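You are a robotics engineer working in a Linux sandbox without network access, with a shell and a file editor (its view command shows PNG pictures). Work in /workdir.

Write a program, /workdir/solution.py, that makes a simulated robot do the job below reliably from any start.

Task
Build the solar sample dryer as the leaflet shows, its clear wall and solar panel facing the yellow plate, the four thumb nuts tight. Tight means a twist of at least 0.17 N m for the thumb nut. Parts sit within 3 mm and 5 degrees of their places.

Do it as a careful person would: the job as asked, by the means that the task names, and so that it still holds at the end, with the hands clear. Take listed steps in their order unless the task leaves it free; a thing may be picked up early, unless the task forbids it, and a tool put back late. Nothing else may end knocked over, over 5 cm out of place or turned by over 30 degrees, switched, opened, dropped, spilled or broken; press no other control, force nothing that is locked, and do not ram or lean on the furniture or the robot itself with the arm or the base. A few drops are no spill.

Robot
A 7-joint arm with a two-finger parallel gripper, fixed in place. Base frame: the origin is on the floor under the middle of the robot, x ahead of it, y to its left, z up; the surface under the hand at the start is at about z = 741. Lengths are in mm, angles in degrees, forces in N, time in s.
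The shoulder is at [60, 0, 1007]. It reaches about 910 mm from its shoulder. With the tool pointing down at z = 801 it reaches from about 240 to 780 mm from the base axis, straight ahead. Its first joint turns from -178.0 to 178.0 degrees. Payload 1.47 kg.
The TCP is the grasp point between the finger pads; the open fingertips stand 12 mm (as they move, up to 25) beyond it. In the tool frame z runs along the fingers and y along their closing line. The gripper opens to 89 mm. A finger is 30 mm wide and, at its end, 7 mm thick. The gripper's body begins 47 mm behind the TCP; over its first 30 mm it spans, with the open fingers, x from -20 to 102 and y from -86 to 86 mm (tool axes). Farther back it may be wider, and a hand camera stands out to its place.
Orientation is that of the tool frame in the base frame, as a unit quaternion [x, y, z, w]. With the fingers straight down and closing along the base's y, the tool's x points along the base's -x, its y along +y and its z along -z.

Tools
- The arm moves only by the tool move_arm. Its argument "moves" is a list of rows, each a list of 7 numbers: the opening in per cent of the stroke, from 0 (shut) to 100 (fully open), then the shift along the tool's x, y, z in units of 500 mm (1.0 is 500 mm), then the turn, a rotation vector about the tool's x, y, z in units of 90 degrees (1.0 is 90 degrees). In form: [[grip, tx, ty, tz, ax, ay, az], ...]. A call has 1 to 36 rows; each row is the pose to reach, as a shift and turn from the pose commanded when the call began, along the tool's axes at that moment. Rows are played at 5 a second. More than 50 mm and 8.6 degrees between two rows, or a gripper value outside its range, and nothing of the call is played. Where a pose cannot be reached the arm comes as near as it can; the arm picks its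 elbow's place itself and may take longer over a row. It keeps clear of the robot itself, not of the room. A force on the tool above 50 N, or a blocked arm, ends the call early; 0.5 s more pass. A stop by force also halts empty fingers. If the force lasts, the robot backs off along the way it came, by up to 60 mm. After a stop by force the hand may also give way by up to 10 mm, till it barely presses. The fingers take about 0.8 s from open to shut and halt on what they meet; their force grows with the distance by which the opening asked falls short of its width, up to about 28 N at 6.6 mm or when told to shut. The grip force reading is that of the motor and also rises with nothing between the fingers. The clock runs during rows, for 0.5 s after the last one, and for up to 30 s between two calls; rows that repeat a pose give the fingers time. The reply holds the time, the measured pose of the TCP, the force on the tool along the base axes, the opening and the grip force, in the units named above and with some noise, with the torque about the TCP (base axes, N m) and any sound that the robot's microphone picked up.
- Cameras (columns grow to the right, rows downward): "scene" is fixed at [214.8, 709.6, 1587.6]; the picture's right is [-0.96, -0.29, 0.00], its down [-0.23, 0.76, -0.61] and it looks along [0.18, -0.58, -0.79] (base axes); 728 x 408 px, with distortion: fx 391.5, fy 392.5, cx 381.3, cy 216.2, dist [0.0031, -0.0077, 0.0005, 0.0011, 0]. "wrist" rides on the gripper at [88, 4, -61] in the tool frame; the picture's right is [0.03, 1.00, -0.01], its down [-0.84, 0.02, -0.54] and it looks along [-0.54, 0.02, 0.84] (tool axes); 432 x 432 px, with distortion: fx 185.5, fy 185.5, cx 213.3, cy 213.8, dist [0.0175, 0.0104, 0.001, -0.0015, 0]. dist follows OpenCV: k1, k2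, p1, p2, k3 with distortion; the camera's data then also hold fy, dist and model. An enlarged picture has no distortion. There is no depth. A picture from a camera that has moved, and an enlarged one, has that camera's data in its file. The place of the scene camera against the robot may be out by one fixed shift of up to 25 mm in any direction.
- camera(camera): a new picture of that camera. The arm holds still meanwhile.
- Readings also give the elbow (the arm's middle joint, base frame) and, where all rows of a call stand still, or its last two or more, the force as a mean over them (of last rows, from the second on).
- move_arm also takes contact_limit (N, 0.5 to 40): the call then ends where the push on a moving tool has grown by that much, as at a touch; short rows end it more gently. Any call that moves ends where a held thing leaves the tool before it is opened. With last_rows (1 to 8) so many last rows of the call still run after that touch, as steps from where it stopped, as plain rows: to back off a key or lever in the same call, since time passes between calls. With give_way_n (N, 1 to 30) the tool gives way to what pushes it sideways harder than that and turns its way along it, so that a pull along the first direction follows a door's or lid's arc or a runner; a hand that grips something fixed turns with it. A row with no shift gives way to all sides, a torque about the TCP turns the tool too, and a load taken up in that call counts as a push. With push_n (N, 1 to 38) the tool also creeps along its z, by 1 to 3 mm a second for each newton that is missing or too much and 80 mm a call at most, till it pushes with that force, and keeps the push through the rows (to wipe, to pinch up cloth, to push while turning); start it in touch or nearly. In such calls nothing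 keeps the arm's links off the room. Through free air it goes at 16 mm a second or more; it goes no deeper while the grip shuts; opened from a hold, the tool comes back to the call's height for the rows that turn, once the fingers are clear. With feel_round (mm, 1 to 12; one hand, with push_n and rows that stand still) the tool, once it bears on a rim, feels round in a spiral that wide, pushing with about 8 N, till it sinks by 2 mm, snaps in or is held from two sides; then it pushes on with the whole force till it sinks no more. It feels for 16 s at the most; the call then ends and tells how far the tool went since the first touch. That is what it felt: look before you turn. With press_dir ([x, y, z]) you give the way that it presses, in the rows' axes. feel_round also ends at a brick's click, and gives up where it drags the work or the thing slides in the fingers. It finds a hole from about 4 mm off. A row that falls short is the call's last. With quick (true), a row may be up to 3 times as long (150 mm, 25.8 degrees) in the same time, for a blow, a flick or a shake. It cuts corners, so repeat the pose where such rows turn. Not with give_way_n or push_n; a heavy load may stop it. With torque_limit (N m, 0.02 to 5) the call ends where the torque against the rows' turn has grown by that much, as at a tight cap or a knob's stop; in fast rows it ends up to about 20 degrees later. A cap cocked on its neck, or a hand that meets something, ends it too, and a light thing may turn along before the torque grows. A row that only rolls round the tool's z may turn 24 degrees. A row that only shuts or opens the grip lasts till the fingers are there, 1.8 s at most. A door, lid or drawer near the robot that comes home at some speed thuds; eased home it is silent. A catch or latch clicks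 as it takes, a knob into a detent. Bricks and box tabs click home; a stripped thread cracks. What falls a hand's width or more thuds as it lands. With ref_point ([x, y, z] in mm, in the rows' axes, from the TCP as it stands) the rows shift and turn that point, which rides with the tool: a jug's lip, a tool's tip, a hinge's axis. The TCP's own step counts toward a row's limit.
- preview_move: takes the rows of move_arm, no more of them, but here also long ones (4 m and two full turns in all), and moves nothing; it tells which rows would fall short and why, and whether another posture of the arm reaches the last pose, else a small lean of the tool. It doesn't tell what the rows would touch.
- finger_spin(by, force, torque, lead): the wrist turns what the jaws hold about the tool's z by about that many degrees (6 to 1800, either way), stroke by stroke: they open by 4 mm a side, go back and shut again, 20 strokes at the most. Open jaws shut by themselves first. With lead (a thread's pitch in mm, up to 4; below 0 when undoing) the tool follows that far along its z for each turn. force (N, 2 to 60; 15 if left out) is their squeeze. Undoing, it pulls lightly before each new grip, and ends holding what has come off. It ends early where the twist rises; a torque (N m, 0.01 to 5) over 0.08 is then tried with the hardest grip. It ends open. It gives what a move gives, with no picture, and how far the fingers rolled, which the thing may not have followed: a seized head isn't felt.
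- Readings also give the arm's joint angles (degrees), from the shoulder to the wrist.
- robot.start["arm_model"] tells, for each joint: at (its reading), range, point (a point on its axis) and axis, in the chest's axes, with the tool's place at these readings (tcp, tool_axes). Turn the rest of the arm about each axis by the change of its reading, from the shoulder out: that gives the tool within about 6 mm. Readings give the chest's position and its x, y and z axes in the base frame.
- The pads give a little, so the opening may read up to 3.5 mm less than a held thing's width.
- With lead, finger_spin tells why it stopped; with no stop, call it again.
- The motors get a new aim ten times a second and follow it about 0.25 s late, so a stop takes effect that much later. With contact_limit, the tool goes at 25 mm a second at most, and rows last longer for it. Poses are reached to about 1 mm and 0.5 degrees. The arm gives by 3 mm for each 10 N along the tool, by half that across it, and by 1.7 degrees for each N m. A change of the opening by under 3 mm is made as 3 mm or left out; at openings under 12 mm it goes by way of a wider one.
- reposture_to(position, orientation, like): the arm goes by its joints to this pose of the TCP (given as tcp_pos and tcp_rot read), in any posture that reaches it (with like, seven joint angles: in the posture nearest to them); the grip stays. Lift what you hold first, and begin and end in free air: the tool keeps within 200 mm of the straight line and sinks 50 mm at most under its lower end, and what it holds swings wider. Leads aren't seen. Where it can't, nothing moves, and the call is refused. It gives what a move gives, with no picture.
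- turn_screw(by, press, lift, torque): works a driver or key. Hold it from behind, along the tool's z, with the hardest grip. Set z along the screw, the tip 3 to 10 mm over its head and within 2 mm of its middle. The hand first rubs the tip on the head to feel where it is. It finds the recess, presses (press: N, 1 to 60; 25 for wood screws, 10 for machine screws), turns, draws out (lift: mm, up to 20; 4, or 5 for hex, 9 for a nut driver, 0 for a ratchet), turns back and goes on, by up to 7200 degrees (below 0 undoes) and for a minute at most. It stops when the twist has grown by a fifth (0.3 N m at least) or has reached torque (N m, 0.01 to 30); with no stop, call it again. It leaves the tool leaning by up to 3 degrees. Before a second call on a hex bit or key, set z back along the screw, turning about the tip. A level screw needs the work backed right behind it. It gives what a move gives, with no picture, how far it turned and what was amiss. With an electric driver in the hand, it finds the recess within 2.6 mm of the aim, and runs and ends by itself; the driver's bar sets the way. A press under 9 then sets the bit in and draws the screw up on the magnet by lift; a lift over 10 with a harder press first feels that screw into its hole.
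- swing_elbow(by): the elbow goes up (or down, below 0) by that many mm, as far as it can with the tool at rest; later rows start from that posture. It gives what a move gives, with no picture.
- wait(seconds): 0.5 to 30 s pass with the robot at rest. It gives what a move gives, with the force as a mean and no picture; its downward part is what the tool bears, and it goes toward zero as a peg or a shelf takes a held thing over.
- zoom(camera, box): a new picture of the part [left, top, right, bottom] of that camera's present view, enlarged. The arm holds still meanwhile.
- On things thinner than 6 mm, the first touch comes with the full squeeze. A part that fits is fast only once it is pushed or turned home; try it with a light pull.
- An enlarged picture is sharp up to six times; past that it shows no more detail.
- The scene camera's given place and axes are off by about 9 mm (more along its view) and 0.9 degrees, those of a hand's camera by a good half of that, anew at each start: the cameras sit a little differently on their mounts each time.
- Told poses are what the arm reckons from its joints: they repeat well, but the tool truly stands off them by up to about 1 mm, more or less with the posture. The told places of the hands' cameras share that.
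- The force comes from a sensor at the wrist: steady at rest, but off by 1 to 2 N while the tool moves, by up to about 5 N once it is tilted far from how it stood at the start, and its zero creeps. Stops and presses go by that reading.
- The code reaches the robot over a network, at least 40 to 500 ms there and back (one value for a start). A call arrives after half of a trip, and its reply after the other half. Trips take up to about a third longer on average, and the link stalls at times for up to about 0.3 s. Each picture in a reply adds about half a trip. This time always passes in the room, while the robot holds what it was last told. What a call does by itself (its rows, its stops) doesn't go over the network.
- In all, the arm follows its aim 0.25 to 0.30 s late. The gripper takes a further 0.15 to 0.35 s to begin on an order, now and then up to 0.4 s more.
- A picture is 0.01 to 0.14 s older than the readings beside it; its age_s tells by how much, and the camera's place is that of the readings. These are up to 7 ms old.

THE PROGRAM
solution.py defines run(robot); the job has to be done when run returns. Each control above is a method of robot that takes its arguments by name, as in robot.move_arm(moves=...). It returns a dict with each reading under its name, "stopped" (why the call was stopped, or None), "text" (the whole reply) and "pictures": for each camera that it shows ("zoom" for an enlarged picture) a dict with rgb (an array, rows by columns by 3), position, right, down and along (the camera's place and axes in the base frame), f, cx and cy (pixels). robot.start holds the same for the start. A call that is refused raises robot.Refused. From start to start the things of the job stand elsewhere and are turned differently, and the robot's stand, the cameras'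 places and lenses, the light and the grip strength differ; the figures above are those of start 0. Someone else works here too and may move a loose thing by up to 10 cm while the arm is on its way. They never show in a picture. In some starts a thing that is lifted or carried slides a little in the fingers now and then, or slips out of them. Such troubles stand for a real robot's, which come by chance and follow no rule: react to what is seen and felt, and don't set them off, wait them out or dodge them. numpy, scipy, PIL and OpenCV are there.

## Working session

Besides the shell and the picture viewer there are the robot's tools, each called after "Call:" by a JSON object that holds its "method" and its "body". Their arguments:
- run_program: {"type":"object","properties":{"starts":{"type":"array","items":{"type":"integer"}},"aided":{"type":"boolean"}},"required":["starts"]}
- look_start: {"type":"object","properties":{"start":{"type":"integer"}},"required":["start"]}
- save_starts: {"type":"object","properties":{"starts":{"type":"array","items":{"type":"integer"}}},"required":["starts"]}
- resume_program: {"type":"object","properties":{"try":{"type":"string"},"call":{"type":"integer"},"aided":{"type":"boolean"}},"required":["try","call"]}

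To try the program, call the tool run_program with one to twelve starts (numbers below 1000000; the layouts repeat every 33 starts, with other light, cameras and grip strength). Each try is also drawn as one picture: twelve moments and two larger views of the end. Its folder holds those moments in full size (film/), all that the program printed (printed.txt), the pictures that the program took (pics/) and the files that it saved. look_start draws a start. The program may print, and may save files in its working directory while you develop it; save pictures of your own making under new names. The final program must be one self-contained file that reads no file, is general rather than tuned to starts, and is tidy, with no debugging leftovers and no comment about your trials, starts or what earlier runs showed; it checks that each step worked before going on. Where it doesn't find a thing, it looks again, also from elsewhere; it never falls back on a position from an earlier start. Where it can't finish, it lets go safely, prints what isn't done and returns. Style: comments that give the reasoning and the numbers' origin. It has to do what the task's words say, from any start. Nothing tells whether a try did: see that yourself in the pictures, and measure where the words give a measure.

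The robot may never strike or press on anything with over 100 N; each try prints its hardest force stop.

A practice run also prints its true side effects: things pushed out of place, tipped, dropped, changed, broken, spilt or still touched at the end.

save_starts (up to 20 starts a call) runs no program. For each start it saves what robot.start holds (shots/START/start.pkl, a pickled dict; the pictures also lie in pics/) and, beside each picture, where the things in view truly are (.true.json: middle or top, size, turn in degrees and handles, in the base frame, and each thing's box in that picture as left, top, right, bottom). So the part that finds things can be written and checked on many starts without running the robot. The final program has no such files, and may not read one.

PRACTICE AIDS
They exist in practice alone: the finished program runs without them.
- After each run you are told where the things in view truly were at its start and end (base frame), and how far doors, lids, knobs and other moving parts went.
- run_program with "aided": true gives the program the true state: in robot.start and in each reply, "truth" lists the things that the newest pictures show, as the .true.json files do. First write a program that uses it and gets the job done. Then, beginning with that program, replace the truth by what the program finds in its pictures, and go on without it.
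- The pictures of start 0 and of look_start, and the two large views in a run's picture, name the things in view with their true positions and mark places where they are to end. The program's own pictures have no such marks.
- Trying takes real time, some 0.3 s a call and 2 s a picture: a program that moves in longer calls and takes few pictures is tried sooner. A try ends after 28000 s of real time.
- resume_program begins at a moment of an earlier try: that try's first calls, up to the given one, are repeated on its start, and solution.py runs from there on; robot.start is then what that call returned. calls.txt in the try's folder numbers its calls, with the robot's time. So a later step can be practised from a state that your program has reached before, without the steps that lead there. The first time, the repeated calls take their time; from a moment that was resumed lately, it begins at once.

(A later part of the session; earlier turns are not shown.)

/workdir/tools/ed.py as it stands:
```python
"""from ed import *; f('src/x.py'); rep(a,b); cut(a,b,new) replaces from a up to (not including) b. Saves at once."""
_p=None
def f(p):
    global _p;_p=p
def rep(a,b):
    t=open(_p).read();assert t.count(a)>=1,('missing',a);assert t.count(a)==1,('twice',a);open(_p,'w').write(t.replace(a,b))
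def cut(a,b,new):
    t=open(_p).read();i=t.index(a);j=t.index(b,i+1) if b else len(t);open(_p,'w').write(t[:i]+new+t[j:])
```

```bash
cd /workdir && cat tools/build.py && cat src/a_base.py src/b_shape.py src/c_models.py
```

```text
"""build.py [final] [extra.py] [key=value ...] [resume=RUN_startN:simtime]: concatenates src/*.py into solution.py; 'final' strips #DBG lines.
keys (dev): drops=[steps] p= seed= max_calls= max_troubles= last=step"""
import sys,glob,pickle
args=sys.argv[1:];final='final' in args;extra=[a for a in args if a.endswith('.py')]
files=sorted(glob.glob('src/*.py'))+([] if final else ['dev/debug.py'])+extra
t=''.join(open(f).read().rstrip('\n')+'\n\n\n' for f in files).rstrip('\n')+'\n'
for k,v in (a.split('=') for a in args if '=' in a):
    if k=='resume':
        r,i=v.split(':');C=pickle.load(open(f'runs/{r}/checkpoints.pkl','rb'));s=min(C,key=lambda s:abs(s['time']-float(i)));v=repr(pickle.dumps(s));print('try',r,'call',s['call'],'time',s['time'],'done',s['done'])
    t+=f'_S["{k}"] = {v}\n'
if final:t=''.join(l for l in t.splitlines(True) if '#DBG' not in l)
compile(t,'solution.py','exec');open('solution.py','w').write(t);print(len(t.splitlines()),'lines')
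"""Builds the solar sample dryer."""
import copy
import itertools
from collections import namedtuple
from contextlib import suppress
from functools import cached_property

import cv2
import numpy as np
from scipy.optimize import least_squares
from scipy.spatial.transform import Rotation

UP = np.array([0.0, 0.0, 1.0])


# ---------------------------------------------------------------------------------------------
# Poses: 4 x 4 matrices, lengths in mm, angles in degrees
# ---------------------------------------------------------------------------------------------

def shift(x=0.0, y=0.0, z=0.0):
    pose = np.eye(4)
    pose[:3, 3] = x, y, z
    return pose


def turn(x=0.0, y=0.0, z=0.0):
    """The pose that turns by this rotation vector."""
    pose = np.eye(4)
    pose[:3, :3] = cv2.Rodrigues(np.radians([float(x), float(y), float(z)]))[0]
    return pose


def inv(pose):
    out = np.eye(4)
    out[:3, :3] = pose[:3, :3].T
    out[:3, 3] = -pose[:3, :3].T @ pose[:3, 3]
    return out


def apply(pose, points):
    return np.asarray(points, float) @ pose[:3, :3].T + pose[:3, 3]


def to_twist(pose):
    """Shift and rotation vector of a pose, as six numbers."""
    return np.r_[pose[:3, 3], Rotation.from_matrix(pose[:3, :3]).as_rotvec(degrees=True)]


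def from_twist(six):
    return shift(*six[:3]) @ turn(*six[3:6])


def from_twists(shifts, turns):
    """Many poses at once."""
    poses = np.tile(np.eye(4), (len(turns), 1, 1))
    poses[:, :3, 3] = shifts
    if len(turns):
        poses[:, :3, :3] = Rotation.from_rotvec(turns, degrees=True).as_matrix()
    return poses


def gap(a, b):
    """Distance and angle between two poses."""
    six = to_twist(inv(a) @ b)
    return np.linalg.norm(six[:3]), np.linalg.norm(six[3:])


def raised(pose, height):
    return shift(z=height) @ pose


def scaled(pose, scale):
    return shift(*pose[:3, 3] * (scale - 1)) @ pose


def unit(v):
    v = np.asarray(v, float)
    return v / (np.linalg.norm(v, axis=-1, keepdims=True) + 1e-12)


def heading(v):
    return np.degrees(np.arctan2(v[1], v[0]))


def dot(a, b):
    return (a * b).sum(-1)


def angle_between(a, b):
    return np.degrees(np.arccos(np.clip(dot(unit(a), unit(b)), -1, 1)))


def turn_onto(a, b):
    """The least turn that takes direction a to direction b."""
    axis = np.cross(a, b)
    if np.linalg.norm(axis) < 1e-9:
        axis = np.cross(a, np.eye(3)[np.abs(a).argmin()])
    return turn(*unit(axis) * angle_between(a, b))


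def about(point, motion):
    """The motion, with that point as its pivot."""
    return shift(*point) @ motion @ shift(*-np.asarray(point, float))


def wrap(angle, period=360.0):
    return (angle + period / 2) % period - period / 2


def pointing_down(point, yaw, lean=0.0):
    """A tool pose with the camera on the side `yaw`; `lean` swings the fingers to that side."""
    return shift(*point) @ turn(z=yaw) @ turn(x=180) @ turn(y=lean)


class Trouble(Exception):
    """A step did not work out. `where` is a place that is worth a fresh look."""

    def __init__(self, what, where=None):
        super().__init__(what)
        self.where = where


class Hopeless(Exception):
    """The job can't be finished."""


# ---------------------------------------------------------------------------------------------
# Solids made of boxes and upright cylinders
# ---------------------------------------------------------------------------------------------

CORNERS = np.array(list(itertools.product((-1.0, 1.0), repeat=3)))
QUARTERS = [(1, 1), (-1, 1), (-1, -1), (1, -1)]


def box(x, y, z, frame=np.eye(4)):
    """A box as (pose, half sizes). A side is a (from, to) pair, or a length about the origin."""
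    ends = np.array([sorted(s) if np.ndim(s) else (-s / 2, s / 2) for s in (x, y, z)], float)
    return frame @ shift(*ends.mean(1)), (ends[:, 1] - ends[:, 0]) / 2


def square_tube(outer, inner, z, frame=np.eye(4)):
    rims = [(s * inner / 2, s * outer / 2) for s in (-1, 1)]
    return [box(r, outer, z, frame) for r in rims] + [box(inner, r, z, frame) for r in rims]


def outline(width, depth, frame):
    """The four sides of a rectangle, each as a pair of points."""
    corners = apply(frame, [(a * width / 2, b * depth / 2, 0) for a, b in QUARTERS])
    return list(zip(corners, np.roll(corners, 1, 0)))


def placed(pose, boxes):
    return [(pose @ frame, half) for frame, half in boxes]


def in_boxes(points, boxes):
    """The points in the axes of each box (box, point, axis), and the boxes' half sizes."""
    frames = np.array([frame for frame, _ in boxes])
    local = (np.atleast_2d(points)[None] - frames[:, None, :3, 3]) @ frames[:, :3, :3]
    return local, np.array([half for _, half in boxes])[:, None]


def box_distances(points, boxes):
    """The distance (box, point) of each point from each box; below zero inside."""
    local, half = in_boxes(points, boxes)
    beyond = np.abs(local) - half
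    return np.linalg.norm(np.maximum(beyond, 0), axis=2) + np.minimum(beyond.max(2), 0)


def distances(points, boxes):
    return box_distances(points, boxes).min(0) if boxes else np.full(len(points), np.inf)


def boxes_near(point, radius, boxes):
    if not boxes:
        return []
    return [b for b, d in zip(boxes, box_distances(point, boxes)[:, 0]) if d < radius]


def hidden(points, eye, boxes):
    """Which points have a box between them and the eye."""
    if not boxes or not len(points):
        return np.zeros(len(points), bool)
    start, half = in_boxes(points, boxes)
    way = in_boxes(eye, boxes)[0] - start + 1e-9
    # Boxes are shrunk a hair so that they don't hide their own edges.
    a, b = (0.03 - half - start) / way, (half - 0.03 - start) / way
    enter, leave = np.minimum(a, b).max(2), np.maximum(a, b).min(2)
    return ((enter < leave) & (leave > 0) & (enter < 1)).any(0)


def skin(boxes, spacing):
    """Points that cover the faces of the boxes, and their middles."""
    points = [[frame[:3, 3] for frame, _ in boxes]]
    for frame, half in boxes:
        ticks = [np.linspace(-1, 1, int(np.ceil(2 * h / spacing)) + 1) for h in half]
        grid = np.stack(np.meshgrid(*ticks), -1).reshape(-1, 3)
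        points.append(apply(frame, grid[np.abs(grid).max(1) == 1] * half))
    return np.concatenate(points)


def line_samples(a, b, spacing):
    """Rows of point and direction along a line, keeping off its ends."""
    a, b = np.asarray(a, float), np.asarray(b, float)
    count = max(6, int(np.linalg.norm(b - a) / spacing + 1.37))  # short edges tell where a part ends
    along = (np.arange(count)[:, None] + 0.5) / count
    return np.c_[a + along * (b - a), np.tile(unit(b - a), (count, 1))]


def circle_samples(x, y, z, radius, spacing):
    count = 4 * max(3, int(1.6 * radius / spacing + 0.37))
    a = (np.arange(count) + 0.5) * 2 * np.pi / count
    c, s = np.cos(a), np.sin(a)
    return np.c_[x + radius * c, y + radius * s, z + 0 * a, -s, c, 0 * a]


class Shape:
    """A solid and the edges that it shows.

    cylinders: (x, y, radius, bottom, top). circles (x, y, z, radius) and lines (pairs of points)
    are the rims of holes and printed marks. filling: boxes that are solid but show no edges.
    """

    def __init__(self, scale, spacing, boxes=(), cylinders=(), circles=(), lines=(), filling=()):
        circles = [*circles, *[(x, y, z, r) for x, y, r, *ends in cylinders for z in ends]]
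        runs = [line_samples(a, b, spacing) for a, b in lines] + self.box_edges(list(boxes), spacing)
        self.edges = np.concatenate(runs + [circle_samples(*c, spacing) for c in circles])
        self.edges[:, :3] *= scale
        self.spacing = spacing
        self.cylinders = np.reshape(cylinders, (-1, 5)) * scale
        # The stretches that a line finder may pick up; it sees a round rim as short chords.
        sides = [(1.5 * run[0, :3] - 0.5 * run[1, :3], 1.5 * run[-1, :3] - 0.5 * run[-2, :3])
                 for run in runs[len(lines):] if len(run) > 2]
        sides += [[(x + 0.97 * r, y + 0.45 * r * s, z) for s in (-1, 1)] for x, y, z, r in circles if r > 10]
        self.sides = np.array(sides) * scale
        # A fan of inscribed boxes stands in for a cylinder as an obstacle.
        cores = [box(1.84 * r, 0.76 * r, ends, shift(x, y) @ turn(z=a))
                 for x, y, r, *ends in cylinders for a in (0, 45, 90, 135)]
        self.boxes = [(scaled(frame, scale), half * scale) for frame, half in [*boxes, *cores, *filling]]
        self.skin = skin(self.boxes, 14)
        # The way that each printed mark faces; zero for the other edges.
        marks = self.edges[:sum(map(len, runs[:len(lines)])), :3]
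        self.facing = np.zeros((len(self.edges), 3))
        self.facing[:len(marks)] = unit(np.transpose(
            [distances(marks + d, self.boxes) - distances(marks - d, self.boxes) for d in 0.1 * np.eye(3)]))
        self.measure()

    def measure(self):
        self.middle, self.size = (self.skin.min(0) + self.skin.max(0)) / 2, np.ptp(self.skin, axis=0)
        self.radius = np.linalg.norm(self.skin - self.middle, axis=1).max()

    def joined(self, other, pose):
        """This shape with another one standing upright on it at that pose."""
        both = copy.copy(self)
        edges = np.c_[apply(pose, other.edges[:, :3]), other.edges[:, 3:] @ pose[:3, :3].T]
        x, y, z = pose[:3, 3]
        both.edges = np.r_[self.edges, edges]
        both.facing = np.r_[self.facing, other.facing @ pose[:3, :3].T]
        both.sides = np.r_[self.sides, apply(pose, other.sides)]
        both.cylinders = np.r_[self.cylinders, other.cylinders + [x, y, 0, z, z]]
        both.boxes = self.boxes + placed(pose, other.boxes)
        both.skin = np.r_[self.skin, apply(pose, other.skin)]
        both.measure()
        return both

    @staticmethod
    def box_edges(boxes, spacing):
        """Edges of the union: round a true edge, one or three of the four quarters are solid."""
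        edges = []
        for (frame, half), axis, (a, b) in itertools.product(boxes, range(3), QUARTERS):
            along, u, v = np.roll(np.eye(3), -axis, 0)
            ends = apply(frame, [(a * u + b * v + s * along) * half for s in (-1, 1)])
            rows = line_samples(*ends, spacing)
            solid = sum(distances(rows[:, :3] + frame[:3, :3] @ (c * u + d * v) * 0.1, boxes) < 0
                        for c, d in QUARTERS)
            edges.append(rows[solid % 2 == 1])
        return edges

    def edges_from(self, eye):
        """The edges that show from a point in the shape's own axes."""
        # Seen from under 8 degrees, the marks on a face would all crowd onto its outline.
        slants = dot(unit(eye - self.edges[:, :3]), self.facing)
        edges = [self.edges[(slants > np.sin(np.radians(8))) | ~self.facing.any(1)]]
        for x, y, radius, bottom, top in self.cylinders:
            way = eye[:2] - (x, y)
            if np.hypot(*way) > 2 * radius:
                spread = np.arccos(radius / np.hypot(*way))
                for a in np.radians(heading(way)) + np.array([-spread, spread]):
                    side = x + radius * np.cos(a), y + radius * np.sin(a)
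                    edges.append(line_samples((*side, bottom), (*side, top), 2 * self.spacing))
        edges = np.concatenate(edges)
        return edges[~hidden(edges[:, :3], eye, self.boxes)]


# ---------------------------------------------------------------------------------------------
# The kit. Sizes are measured from enlarged pictures, for a base 210 mm long; all parts share one
# scale, which is measured on the base. A part's origin is the middle of its foot. The base's
# yellow plate, and the low edge of the solar panel, are on the side of -y.
# ---------------------------------------------------------------------------------------------

RODS = [(85 * a, 65 * b) for a, b in QUARTERS]
POCKET_FLOOR, DECK, EAVES, ROOF_TOP, ROD_TOP = 17, 22, 112, 118, 129  # heights over the bench
WALL_HEIGHT, LONG_WALL, SHORT_WALL = 88, 153.6, 113.6
SCREEN_HEIGHT, HANDLE_TOP = 38, 34
MAST_Y, MAST_LENGTH = 60, 75  # the mast's socket lies behind the roof's middle
PANEL_BORE = 18  # depth of the socket under the panel
PANEL_FACE = shift(z=30) @ turn(x=20) @ shift(z=6)
RACK_SLOTS = [(-54, 120), (-18, 120), (18, 160), (54, 160)]  # place and length
RACK_FLOOR, RACK_TOP = 4, 20
HOLDER_FLOOR, PEG_TOP, PEG_Y = 6, 32, 90  # the holder's origin lies under the mast's place

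# Large things come first: once they are known, their edges can't be taken for small ones.
KIT = {"base": 1, "leaflet": 1, "rack": 1, "roof": 1, "screen": 2, "black wall": 1, "clear wall": 1,
       "louvred wall": 2, "holder": 1, "panel": 1, "post": 4, "fan": 1, "nut": 4, "mast": 1}


def make_shapes(scale):
    sides = (-1, 1)
    cell_x, cell_y = 102.4 / 6, 49.0 / 2
    cells = [PANEL_FACE @ shift((i - 2.5) * cell_x, j * cell_y / 2) for i in range(6) for j in sides]
    return {
        "base": Shape(
            scale, 3, [box(209.6, 169.6, (0, DECK)), box(100.3, (-85.4, -79.7), (2, DECK + 0.4))],
            cylinders=[(x, y, 3, DECK, 119) for x, y in RODS],
            circles=[(x, y, ROD_TOP, 2.1) for x, y in RODS],
            lines=[line for x, y in RODS for line in outline(25.4, 25.4, shift(x, y, DECK))]),
        "post": Shape(
            scale, 2, [box((2.45 * a, 11.93 * a), (2.45 * b, 11.93 * b), (0, 95)) for a, b in QUARTERS],
            circles=[(0, 0, z, 4.6) for z in (0, 95)], filling=[box(13, 13, (0, 95))]),
        "black wall": Shape(scale, 2, [box(LONG_WALL, 3.9, (0, WALL_HEIGHT))]),
        "clear wall": Shape(scale, 2, [box(LONG_WALL, 3.9, (0, WALL_HEIGHT))]),
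        "louvred wall": Shape(scale, 2, [box(SHORT_WALL, 3.9, (0, WALL_HEIGHT))]),
        "screen": Shape(
            scale, 3, [box((73 * s, 80.9 * s), 101.8, (0, SCREEN_HEIGHT)) for s in sides]
            + [box(146, (45.1 * s, 50.9 * s), (0, 15.5)) for s in sides]
            + [box(39.6, 11.8, (3, HANDLE_TOP)), box(146, 90.2, (0, 3))]),
        "roof": Shape(
            scale, 3, [box(203.8, 163.8, (0, 6))] + square_tube(52.2, 46, (6, 20))
            + square_tube(20.9, 13, (6, 26), shift(y=MAST_Y)),
            circles=[(x, y, 6, 3.6) for x, y in RODS], lines=outline(36, 36, shift(z=6))),
        "nut": Shape(scale, 1.5, cylinders=[(0, 0, 12.2, 3, 14), (0, 0, 7.3, 0, 3)],
                     circles=[(0, 0, 14, 3.7), (0, 0, 0, 5)]),
        "fan": Shape(scale, 2, [box(43.8, 43.8, (0, 28))], circles=[(0, 0, z, 19) for z in (0, 28)],
                     lines=[line for a in (0, 90) for line in outline(38, 3.5, turn(z=a))[1::2]]),
        "mast": Shape(
            scale, 2, [box(12, 12, (1.3, MAST_LENGTH - 1.3))], filling=[box(9.8, 9.8, (0, MAST_LENGTH))],
            lines=[line for z in (0, MAST_LENGTH) for line in outline(9.9, 9.9, shift(z=z))]),
        "panel": Shape(
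            scale, 3, [box(109.9, 55.9, (-6, 0), PANEL_FACE), box(19, 19, (0, 30))],
            lines=[line for cell in cells for line in outline(cell_x - 0.6, cell_y - 0.6, cell)]),
        "rod": Shape(scale, 0.6, cylinders=[(0, 0, 2.7, -9, -1.5)], circles=[(0, 0, 0, 2.1)]),  # its tip
        "rack": Shape(scale, 4, [box(180, 140, (0, RACK_TOP))],
                      lines=[line for y, length in RACK_SLOTS
                             for line in outline(length, 6, shift(0, y, RACK_TOP))]),
        "leaflet": Shape(scale, 8, [box(420, (6, 306), (-0.5, 0), turn(x=60))],
                         filling=[box(416, (40, 304), (-60, -1), turn(x=60)), box(200, (10, 160), (0, 2))]),
        "holder": Shape(scale, 3, [box(49.6, (-20, 129), (0, HOLDER_FLOOR)),
                                   *square_tube(28, 13.5, (HOLDER_FLOOR, 23)),
                                   box(11.7, 11.7, (HOLDER_FLOOR, PEG_TOP), shift(y=PEG_Y))]),
    }


def symmetries(name, shape):
    """The turns that leave a thing looking the same."""
    ways = {"post": 4, "fan": 4, "mast": 4, "nut": 12, "screen": 2, "wall": 2}
    kind = name.split()[-1]
    flips = (0, 180) if kind in ("post", "mast", "wall") else (0,)
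    return [about(shape.middle, turn(x=flip)) @ turn(z=yaw)
            for flip in flips for yaw in np.arange(0, 360, 360 / ways.get(kind, 1))]


def lying(shape, up):
    """The pose in which a shape touches a level floor with that direction of its own upward."""
    pose = turn_onto(up, UP)
    return raised(pose, -apply(pose, shape.skin)[:, 2].min())


def rests(name, shape):
    """The poses in which a thing lies still on a level floor, the usual one first."""
    kind, side = name.split()[-1], (0, 1, 0)
    ups = {"wall": [side], "post": [side], "mast": [side],
           "screen": [side, -UP], "nut": [side, -UP], "fan": [side, -UP],
           "panel": [(0, -0.92, 0.39), (0, 0.8, 0.6), -PANEL_FACE[:3, 2],  # the faces of its convex hull
                     (0.41, 0, 0.91), (-0.41, 0, 0.91), (0.57, -0.28, 0.77), (-0.57, -0.28, 0.77)]}
    return [shift()] * (kind != "wall") + [lying(shape, up) for up in ups.get(kind, [])]


# ---------------------------------------------------------------------------------------------
# The robot's own geometry, from its data sheet and its arm model
# ---------------------------------------------------------------------------------------------

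SHOULDER = np.array([60.0, 0.0, 1007.0])
UPPER_ARM, UPPER_CRANK = 297.7, 10.16  # length, and angle to the axis of joint 3
FOREARM, FORE_CRANK = 351.2, 12.75  # length, and angle to the axis of joint 5
WRIST_ASIDE, WRIST_BEHIND = 76.0, 247.0  # from the TCP to where joints 5 and 6 cross
STROKE = 89.0
ROUGH_BENCH = 741.0  # good to about 10 mm; only aims the first pictures


def fingertip(opening):
    """How far the tips stand beyond the TCP (measured by touch): the fingers swing on arcs."""
    return np.interp(opening, [0, 27, 40, 54, 72, 89], [25.4, 25.4, 24.5, 22.7, 18.8, 12.9])


def hand_boxes(opening, camera):
    """The hand in the tool's axes, the pads' four boxes first. camera: its pose on the tool."""
    tip, inner = fingertip(opening), opening / 2
    fingers = [(30, (inner, inner + 7), (tip - 38, tip - 2.5)),
               (25, (inner, inner + 7), (tip - 5, tip)),  # the corners are rounded
               (20, (inner + 2, inner + 13), (tip - 45, tip - 22)),
               (24, (inner, inner + 22), (tip - 66, tip - 42)),
               (20, (10, inner + 43), (-92, tip - 62))]
    boxes = [box(x, (s * y[0], s * y[1]), z) for x, y, z in fingers for s in (-1, 1)]
    return boxes + [box(42, 104, (-80, -47)), box(76, 108, (-150, -80)), box(84, 84, (-250, -150)),
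                    box((-66, -30), 50, (-140, -80)),  # the cable box on the back of the hand
                    box(30, 30, (-32, -1), camera), box((30, 95), 16, (-140, -85))]


def posture(poses):
    """Joint angles that reach a pose, or many, with the elbow straight up; and the wrist's place."""
    x, y, z, tcp = np.moveaxis(poses[..., :3, :], -1, 0)
    fore = unit((tcp - SHOULDER) * [1, 1, 0])
    for _ in range(7):  # the wrist's place and the forearm's direction depend on each other
        aside = unit(fore - z * dot(fore, z)[..., None])
        wrist = tcp - SHOULDER - WRIST_BEHIND * z - WRIST_ASIDE * aside
        d = np.clip(np.linalg.norm(wrist, axis=-1), 100, UPPER_ARM + FOREARM - 0.01)
        bend = np.degrees(np.arccos((d * d - UPPER_ARM**2 - FOREARM**2) / (2 * UPPER_ARM * FOREARM)))
        lift = np.degrees(np.arccos((UPPER_ARM**2 + d * d - FOREARM**2) / (2 * UPPER_ARM * d)))
        j2, j4 = angle_between(wrist, UP) - lift - UPPER_CRANK, bend + UPPER_CRANK + FORE_CRANK
        out, slope = unit(wrist * [1, 1, 0]), np.radians(j2 + j4)[..., None]
        fore = unit(0.5 * fore + out * np.sin(slope) + UP * np.cos(slope))
    hinge, side = unit(np.cross(fore, z)), np.cross(UP, out)
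    j5 = heading([dot(side, hinge), dot(np.cross(side, hinge), fore)])
    j7 = heading([dot(aside, x), -dot(aside, y)])
    return np.array([heading(wrist.T).T, j2, 0 * j2, j4, j5, angle_between(fore, z), j7]), SHOULDER + wrist


def strain(poses):
    """Zero for a comfortable pose, one at the edge of what the arm can do, more beyond it."""
    (_, j2, _, j4, j5, j6, j7), wrist = posture(poses)
    span = np.linalg.norm(wrist - SHOULDER, axis=-1)
    return np.max([0 * span, (span - 590) / 55, (j4 - 160) / 17, (abs(j7) - 125) / 45,
                   (abs(j5) - 70) / 50, (22 - j6) / 14,
                   (-45 - j2) / 25], 0)  # leaning far back, the elbow nears the camera's pole


def to_polar(pose):
    """Bearing and distance from joint 1, height, the tool's tilt (two numbers) and its roll.

    A straight line in these numbers goes round the robot and never through the roll's end stop.
    """
    offset = pose[:3, 3] - SHOULDER
    local = turn(x=180) @ turn(z=-heading(offset)) @ pose
    tilt = unit(np.cross(UP, local[:3, 2])) * angle_between(UP, local[:3, 2])
    roll = heading((turn(*-tilt) @ local)[:3, 0])
    return np.array([heading(offset), np.hypot(*offset[:2]), pose[2, 3], *tilt[:2], roll])


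def from_polar(six):
    bearing, distance, height, tilt_x, tilt_y, roll = six
    return pointing_down(at_bearing(bearing, distance, height), bearing) @ turn(tilt_x, tilt_y) @ turn(z=roll)


def at_bearing(bearing, distance, height):
    return apply(shift(*SHOULDER[:2]) @ turn(z=bearing), [distance, 0, height])


def bearing_of(point):
    return heading(point - SHOULDER), np.hypot(*(point - SHOULDER)[:2])
```

```bash
cd /workdir && PYTHONPATH=tools python - <<'E'
from ed import *
f('src/c_models.py'); rep('(0, 0.8, 0.6)','(0, 0.77, 0.63)')
E
cat src/d_view.py src/e_arm.py
```

```text
# ---------------------------------------------------------------------------------------------
# Pictures, and fitting a shape's edges to them
# ---------------------------------------------------------------------------------------------

def camera_pose(picture):
    pose = shift(*picture["position"])
    axes = np.column_stack([picture["right"], picture["down"], picture["along"]])
    pose[:3, :3] = Rotation.from_matrix(axes).as_matrix()
    return pose


def packed(image):
    """Values between -4 and 4 in 16 bits, as a survey holds many pictures at once."""
    return np.rint(image * 2**13).astype(np.int16)


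def sample(image, pixels, method=cv2.INTER_LINEAR):
    """A packed image's values at an (n, m, 2) array of pixels; zero outside the picture."""
    return cv2.remap(image, pixels.astype(np.float32), None, method) * np.float32(2**-13)


def slopes(tones, blur):
    smooth = cv2.GaussianBlur(tones, (0, 0), blur)
    return cv2.Scharr(smooth, -1, 1, 0, scale=1 / 32), cv2.Scharr(smooth, -1, 0, 1, scale=1 / 32)


def edge_code(tones, blur, floor):
    """Per pixel, cosine and sine of twice the slope's direction, fading out on weak slopes.

    Doubling the angle drops the sign of the contrast, which the light decides. Dividing by the
    neighbourhood's energy thins strong edges and quietens wood grain.
    """
    gx, gy = slopes(tones, blur)
    xx, yy, xy = (gx * gx).sum(2), (gy * gy).sum(2), (gx * gy).sum(2)
    energy = 0.7 * (xx + yy) + 0.6 * cv2.GaussianBlur(xx + yy, (0, 0), 2.5 * blur) + floor**2
    return packed(np.dstack([(xx - yy) / energy, 2 * xy / energy]))


def doubled(normals):
    c, s = normals[..., 0], normals[..., 1]
    return np.stack([c * c - s * s, 2 * c * s], -1)


class View:
    """An enlarged, so undistorted, picture. `robot` are the robot's boxes when it was taken."""

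    def __init__(self, picture, correction, robot, doubt):
        self.rgb = picture["rgb"]
        self.pose = camera_pose(picture) @ correction
        self.f, self.centre = picture["f"], np.array([picture["cx"], picture["cy"]]) - 0.5
        self.size = np.array(self.rgb.shape[1::-1])
        self.robot = robot
        self.doubt = doubt  # how far off the camera's place may be, mm
        gx, gy = slopes(self.tones, 0.9)
        self.gx, self.gy = packed(gx), packed(gy)
        self.grain = max(float(np.percentile(np.sqrt((gx**2 + gy**2).sum(2)), 35)), 1e-3)
        self.free = packed(np.pad(np.ones(self.size[::-1] - 8), 4))  # where edges count

    @property
    def tones(self):
        """On a log scale an edge is as strong in the shade as in the sun."""
        return np.log(self.rgb.astype(np.float32) + 40)

    @property
    def eye(self):
        return self.pose[:3, 3]

    @cached_property
    def fine_code(self):
        return edge_code(self.tones, 1.0, 2.2 * self.grain)

    @cached_property
    def coarse_code(self):
        return edge_code(self.tones, 1.6, 1.5 * self.grain)

    @cached_property
    def strokes(self):
        """The picture's straight edges, each as the two rays through its ends."""
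        red, green, _ = cv2.split(self.tones)
        layers = (125 * (self.tones.mean(2) - np.log(40)),
                  cv2.GaussianBlur(128 + 400 * (red - green - np.median(red - green)), (0, 0), 1))
        finder = cv2.createLineSegmentDetector(quant=1.2)
        found = [finder.detect(np.clip(layer, 0, 255).astype(np.uint8))[0] for layer in layers]
        ends = np.concatenate([np.zeros((0, 2, 2))] + [f.reshape(-1, 2, 2) for f in found if f is not None])
        ends = ends[np.linalg.norm(ends[:, 0] - ends[:, 1], axis=1) > 5]
        return unit(np.insert((ends - self.centre) / self.f, 2, 1, axis=2)) @ self.pose[:3, :3].T

    def match(self, points, directions, code):
        """How well edges (sets of points and directions in the camera's axes) lie on those of the
        picture, and the weight of each: its length as seen, or nothing where edges don't count."""
        pixels = self.pixels(points)
        seen = directions[..., :2] - points[..., :2] * (directions[..., 2:] / np.maximum(points[..., 2:], 1))
        length = np.hypot(seen[..., 0], seen[..., 1]) + 1e-6
        match = -sample(code, pixels) * doubled(seen / length[..., None])
        return match[..., 0] + match[..., 1], length * sample(self.free, pixels)

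    def without(self, shape, pose, others):
        """This view, with the edges of that shape no longer counting."""
        _, pixels, normals = self.edges(shape, pose, others)
        view = copy.copy(self)
        view.free = self.free.copy()
        runs = normals[:, ::-1] * [0.5, -0.5] * shape.spacing * self.pixels_per_mm(apply(pose, shape.middle))
        cv2.polylines(view.free, np.rint(np.stack([pixels - runs, pixels + runs], 1)).astype(np.int32), False, 0, 2)
        return view

    def pixels(self, local):
        return self.centre + self.f * local[..., :2] / np.maximum(local[..., 2:], 1)

    def project(self, points):
        return self.pixels(apply(inv(self.pose), points))

    def shows(self, points, boxes=()):
        pixels = self.project(points)
        inside = np.all((pixels > 3) & (pixels < self.size - 4), axis=1)
        inside[inside] = ~hidden(points[inside], self.eye, [*self.robot, *boxes])
        return inside

    def colours(self, points, boxes=()):
        """The colours of those of the points that show."""
        columns, rows = np.rint(self.project(points[self.shows(points, boxes)])).astype(int).T
        return self.rgb[rows, columns].astype(float)

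    def edges(self, shape, pose, others):
        """The shape's edge points that show (in its own axes), their pixels and pixel normals."""
        edges = shape.edges_from(apply(np.linalg.inv(pose), self.eye))
        edges = edges[self.shows(apply(pose, edges[:, :3]), others)]
        pixels = self.project(apply(pose, edges[:, :3]))
        ahead = self.project(apply(pose, edges[:, :3] + 0.1 * edges[:, 3:]))
        return edges[:, :3], pixels, unit(ahead - pixels)[:, ::-1] * [1, -1]

    def nearest_edges(self, pixels, normals, reach):
        """For each pixel, how far along its normal the likeliest edge lies, and how clear it is."""
        steps = np.arange(-np.ceil(reach) - 0.5, np.ceil(reach) + 1, 0.5)
        track = pixels[:, None] + steps[:, None] * normals[:, None]
        gx, gy = (sample(g, track, cv2.INTER_CUBIC) for g in (self.gx, self.gy))
        nx, ny = normals[:, None, :1], normals[:, None, 1:]
        across, along = ((gx * nx + gy * ny)**2).sum(2), ((gx * ny - gy * nx)**2).sum(2)
        # A faint ripple beside a strong edge is the camera's sharpening.
        rival = cv2.dilate(across, np.ones((1, 13)))
        clear = (across / (across + 6 * along + 0.03 * rival + (2.5 * self.grain)**2))[:, 1:-1]
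        before, here, after = across[:, :-2], across[:, 1:-1], across[:, 2:]
        clear = clear * ((here > before) & (here >= after) & (clear > 0.3))
        best = (clear * np.exp(-1.5 * (steps[1:-1] / reach)**2)).argmax(1)
        rows = np.arange(len(pixels))
        a, b, c = (np.sqrt(v[rows, best]) for v in (before, here, after))
        between = np.clip((a - c) / (2 * (a - 2 * b + c) - 1e-12), -1, 1)
        return steps[1:-1][best] + 0.5 * between, clear[rows, best]

    def pixels_per_mm(self, point):
        return self.f / max(apply(inv(self.pose), point)[2], 20)


def fit_edges(shape, views, place, spread, others, reaches=(1.5, 1.0, 0.6, 0.4)):
    """Finds the numbers x for which the shape at place(x, view) lies on the pictures' edges.

    spread: how far each number is expected to be from zero. reaches: how far (mm) each round
    looks for edges. Each camera may also shift by its doubt. Returns x and the share of the
    expected edges that were found.
    """
    count = len(spread)
    spread = np.r_[spread, np.repeat([view.doubt for view in views], 3)]
    x, share = np.zeros(len(spread)), 0.0  # in units of the spread

    def pose_in(x, k):
        x = x * spread
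        return shift(*x[count + 3 * k:count + 3 * k + 3]) @ place(x[:count], views[k])

    for reach in reaches:
        found = []
        for k, view in enumerate(views):
            pose = pose_in(x, k)
            points, pixels, normals = view.edges(shape, pose, others)
            if len(points) < 8:
                continue
            scale = view.pixels_per_mm(apply(pose, points.mean(0)))
            window = max(1.5, reach * scale)
            offset, clear = view.nearest_edges(pixels, normals, window)
            slope = np.zeros((len(points), len(x)))
            for i in [*range(count), *range(count + 3 * k, count + 3 * k + 3)]:
                nudged = view.project(apply(pose_in(x + 0.01 * np.eye(len(x))[i], k), points))
                slope[:, i] = ((nudged - pixels) * normals).sum(1) / 0.01
            # Errors of neighbouring points go together, so each counts as a rather rough reading.
            noise = np.hypot(0.8, 0.3 * scale)
            found.append(np.c_[offset, clear, np.tile([window, noise], (len(points), 1)), slope])
        if not found:
            break
        found = np.concatenate(found)
        (offset, clear, window, noise), slope = found[:, :4].T, found[:, 4:]
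        step = np.zeros(len(x))
        for tolerance in (2.0, 1.0, 0.5, 0.35):
            miss = (offset - slope @ step) / window
            weight = clear / (1 + (miss / tolerance)**2)**2 / noise**2
            step = np.linalg.solve(slope.T * weight @ slope + np.eye(len(x)),
                                   slope.T @ (weight * offset) - x)
        x += step
        share = float(np.mean(clear * (np.abs(offset - slope @ step) < 0.8 * window)))
    return (x * spread)[:count], share


Agreement = namedtuple("Agreement", "match sights sureness evidence")


def agreement(shape, pose, views, others):
    """How well the shape's edges lie on those of the pictures (0 is chance, about 0.7 a clear
    sight), how much of the shape shows, counted in whole sights, the two in one number, and how
    much edge the shape explains."""
    total, weight, sights = np.zeros(3), np.full(3, 1e-6), 0.0
    for view in views:
        edges = shape.edges_from(apply(inv(pose), view.eye))
        shown = view.shows(apply(pose, edges[:, :3]), others)
        if shown.any():
            seen, edges = inv(view.pose) @ pose, edges[None, shown]
            match, length = view.match(apply(seen, edges[..., :3]), edges[..., 3:] @ seen[:3, :3].T, view.fine_code)
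            axis = np.abs(edges[0, :, 3:]).argmax(1)
            total += np.bincount(axis, (match * length)[0], 3)
            weight += np.bincount(axis, length[0], 3)
            sights += np.count_nonzero(length) / len(shown)
    # The three axes count nearly alike; else any long line would pass for a long part.
    match = np.average(total / weight, weights=weight / (weight + 20 * sights + 1))
    return Agreement(match, sights, match * sights / (sights + 0.3), total.sum() - 0.25 * weight.sum())


def best_of(shape, views, poses, nominal, others, coarseness):
    """The pose, of many near the nominal one, whose edges best match the pictures."""
    poses, total = np.asarray(poses, np.float32), np.zeros(len(poses))
    for view in views:
        points, _, normals = view.edges(shape, nominal, others)
        if len(points) < 8:
            continue
        every = len(points) // 160 + 1
        blur = max(0.9, 0.4 * coarseness * view.pixels_per_mm(apply(nominal, points.mean(0))))
        code = edge_code(view.tones, blur, 2.2 * view.grain / blur)
        seen = inv(view.pose).astype(np.float32) @ poses
        local = points[::every].astype(np.float32) @ seen[:, :3, :3].transpose(0, 2, 1)
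        match = sample(code, view.pixels(local + seen[:, None, :3, 3])) * doubled(normals[::every])
        total += every * match.sum((1, 2))
    return poses[total.argmax()].astype(float) if total.max() > 0 else nominal


def variations(pose, frame, *ticks):
    """The pose moved by every combination of six lists of shifts and turns in that frame."""
    twists = np.array(list(itertools.product(*ticks)), float)
    return frame @ from_twists(twists[:, :3], twists[:, 3:]) @ (inv(frame) @ pose)


def ticks(limit, step):
    count = int(round(limit / step))
    return np.arange(-count, count + 1) * step


# ---------------------------------------------------------------------------------------------
# Moving the arm and taking pictures
# ---------------------------------------------------------------------------------------------

ROW_UNITS = np.array([500, 500, 500, 90, 90, 90])


def straight(start, goal, step=40.0):
    """Poses along a straight line, a row apart, without the start."""
    six = to_twist(inv(start) @ goal)
    count = int(max(np.linalg.norm(six[:3]) / step, np.linalg.norm(six[3:]) / 7.5)) + 1
    return [start @ from_twist(six * k / count) for k in range(1, count + 1)]


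def round_robot(start, goal):
    """Poses along a way that sweeps round the robot, a row apart, without the start."""
    a, b = to_polar(start), to_polar(goal)
    probes = [from_polar(a + (b - a) * k / 8) for k in range(9)]
    count = int(8 * np.max(np.array([gap(p, q) for p, q in zip(probes, probes[1:])]) / [42, 7])) + 1
    return [from_polar(a + (b - a) * k / count) for k in range(1, count + 1)]


def eased(pose, height):
    """The pose lifted to that height, and drawn in or out as far as the arm's reach demands."""
    if height <= pose[2, 3]:
        return pose
    outward = unit((pose[:3, 3] - SHOULDER) * [1, 1, 0])
    shifts = np.outer(sorted(ticks(240, 3), key=abs), outward) + (height - pose[2, 3]) * UP
    poses = from_twists(shifts, 0 * shifts) @ pose
    return poses[(strain(poses) < max(1.0, strain(pose) + 0.02)).argmax()]


def withdrawn(pose, distance):
    """A tool pose moved upward in the plane of its pads, so that they slide along a part."""
    closing = pose[:3, 1]
    return shift(*distance * unit(UP - closing * closing[2])) @ pose


def sidestep(pose, distance):
    """A tool pose moved along its closing line, to the side where the arm reaches more easily."""
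    easy = at_bearing(bearing_of(pose[:3, 3])[0], 520, pose[2, 3])
    return shift(*distance * np.sign(dot(pose[:3, 1], easy - pose[:3, 3])) * unit(pose[:3, 1] * [1, 1, 0])) @ pose


def circling(radius):
    """Points once round a circle, and its middle."""
    return [(radius * np.cos(a), radius * np.sin(a)) for a in np.radians(range(0, 361, 45))] + [(0, 0)]


class Arm:
    """Rows count from the commanded pose, which no reading gives, so it is tracked as `aim`."""

    def __init__(self, robot):
        self.robot = robot
        self.note(robot.start)
        self.aim, self.opening = self.pose, STROKE

    def note(self, reply):
        self.reply = reply
        self.pose = shift(*reply["tcp_pos"])
        self.pose[:3, :3] = Rotation.from_quat(reply["tcp_rot"]).as_matrix()
        self.joints, self.elbow = np.array(reply["joint angles"]), np.array(reply["elbow"])
        self.force = np.array(reply.get("mean force") or reply["contact_force"])
        self.torque, self.width = np.array(reply["ft_torque"]), reply["gripper_width"]
        return reply

    def short_of(self, goal):
        distance, angle = gap(goal, self.pose)
        return distance > 8 or angle > 3

    def play(self, poses, **options):
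        """Plays poses as rows, and tells whether the hand got to the last one."""
        if "quick" not in options:
            poses = [p for a, b in zip([self.aim] + poses, poses) for p in straight(a, b, 48)]
        for first in range(0, len(poses), 20):  # keeps a call's turn well under half a turn
            part = poses[first:first + 20]
            rows = [[100 * self.opening / STROKE, *to_twist(inv(self.aim) @ p) / ROW_UNITS] for p in part]
            reply = self.note(self.robot.move_arm(moves=np.array(rows).tolist(), **options))
            if not reply["stopped"] and self.short_of(part[-1]):  # the arm may still be catching up
                self.note(self.robot.wait(seconds=1))
            if reply["stopped"] or self.short_of(part[-1]):
                if "as much as was asked" not in (reply["stopped"] or ""): log("stopped", reply["stopped"], np.round(gap(part[-1], self.pose), 1), self.force, "" if reply["stopped"] else reply["text"])  #DBG
                # The command is left as far along the rows as the hand got.
                way = [p for a, b in zip([self.aim] + part, part) if gap(a, self.pose)[0] < 60
                       for p in [a] + straight(a, b, 0.3)]
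                self.aim = min(way, key=lambda p: sum(gap(p, self.pose)), default=self.pose)
                if sum(gap(self.aim, self.pose)) > 3:
                    self.aim = self.pose
                return False
            self.aim = part[-1]
        return True

    def line(self, goal, step=40.0, **options):
        return self.play(straight(self.aim, goal, step), **options)

    def rest(self, rows=2):
        self.play([self.aim] * rows)

    def set_opening(self, opening):
        self.opening = float(np.clip(opening, 0, STROKE))
        self.rest(3)

    def reposture(self, goal):
        """Goes to the pose with the elbow up, the posture that posture() reckons with."""
        self.note(self.robot.reposture_to(
            position=goal[:3, 3].tolist(), like=posture(goal)[0].tolist(),
            orientation=Rotation.from_matrix(goal[:3, :3]).as_quat().tolist()))
        self.aim = goal if gap(goal, self.pose)[0] < 2 else self.pose

    def link_boxes(self):
        """Generous boxes round the links, to tell what they hide from the scene camera."""
        flange = apply(self.pose, [0, 0, -WRIST_BEHIND])
        boxes = []
        for a, b in ((SHOULDER - 300 * UP, SHOULDER), (SHOULDER, self.elbow), (self.elbow, flange)):
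            frame = shift(*a) @ turn(*unit(np.cross(UP, b - a)) * angle_between(UP, b - a))
            boxes.append(box(130, 130, (-60, np.linalg.norm(b - a) + 50), frame))
        return boxes


class Cameras:
    def __init__(self, robot, arm):
        self.robot, self.arm = robot, arm
        self.lenses = robot.start["pictures"]
        self.mounts = [inv(arm.pose) @ camera_pose(self.lenses["wrist"])]
        self.mount = self.mounts[0]
        self.correction = {"wrist": np.eye(4), "scene": np.eye(4)}

    def hand(self, opening):
        return hand_boxes(opening, self.mount @ self.correction["wrist"])

    def view(self, camera, points, margin=0.0):
        """An enlarged picture that holds the points, and `margin` mm round them, as far as it can."""
        lens, arm = self.lenses[camera], self.arm
        pose = arm.pose @ self.mount if camera == "wrist" else camera_pose(lens)
        local = apply(inv(pose @ self.correction[camera]), np.atleast_2d(points))
        depth, size = np.maximum(local[:, 2:], 20), np.array(lens["rgb"].shape[1::-1])
        low = np.clip([lens["cx"], lens["cy"]] + lens["f"] * ((local[:, :2] - margin) / depth).min(0), 0, size)
        high = np.clip([lens["cx"], lens["cy"]] + lens["f"] * ((local[:, :2] + margin) / depth).max(0), 0, size)
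        half = size / 2 * np.clip(((high - low) / size).max(), 1 / 6, 0.99)  # sharp up to six times
        middle = np.clip((low + high) / 2, half + 0.1, size - half - 0.1)
        reply = self.robot.zoom(camera=camera, box=np.r_[middle - half, middle + half].tolist())
        note_truth(reply)  #DBG
        picture, tool = reply["pictures"]["zoom"], arm.pose
        if camera == "wrist":
            # The camera's pose is told with more digits than the tool's; rounding averages out.
            self.mounts.append(inv(arm.pose) @ camera_pose(picture))
            first = self.mounts[0]
            self.mount = first @ from_twist(np.mean([to_twist(inv(first) @ m) for m in self.mounts[:40]], 0))
            tool = arm.pose = camera_pose(picture) @ inv(self.mount)
        robot = placed(tool, self.hand(arm.width)) + (arm.link_boxes() if camera == "scene" else [])
        # The scene camera sees the hand's true place, which is up to a millimetre off the told one.
        return View(picture, self.correction[camera], robot, 0.15 if camera == "wrist" else 0.7)
```

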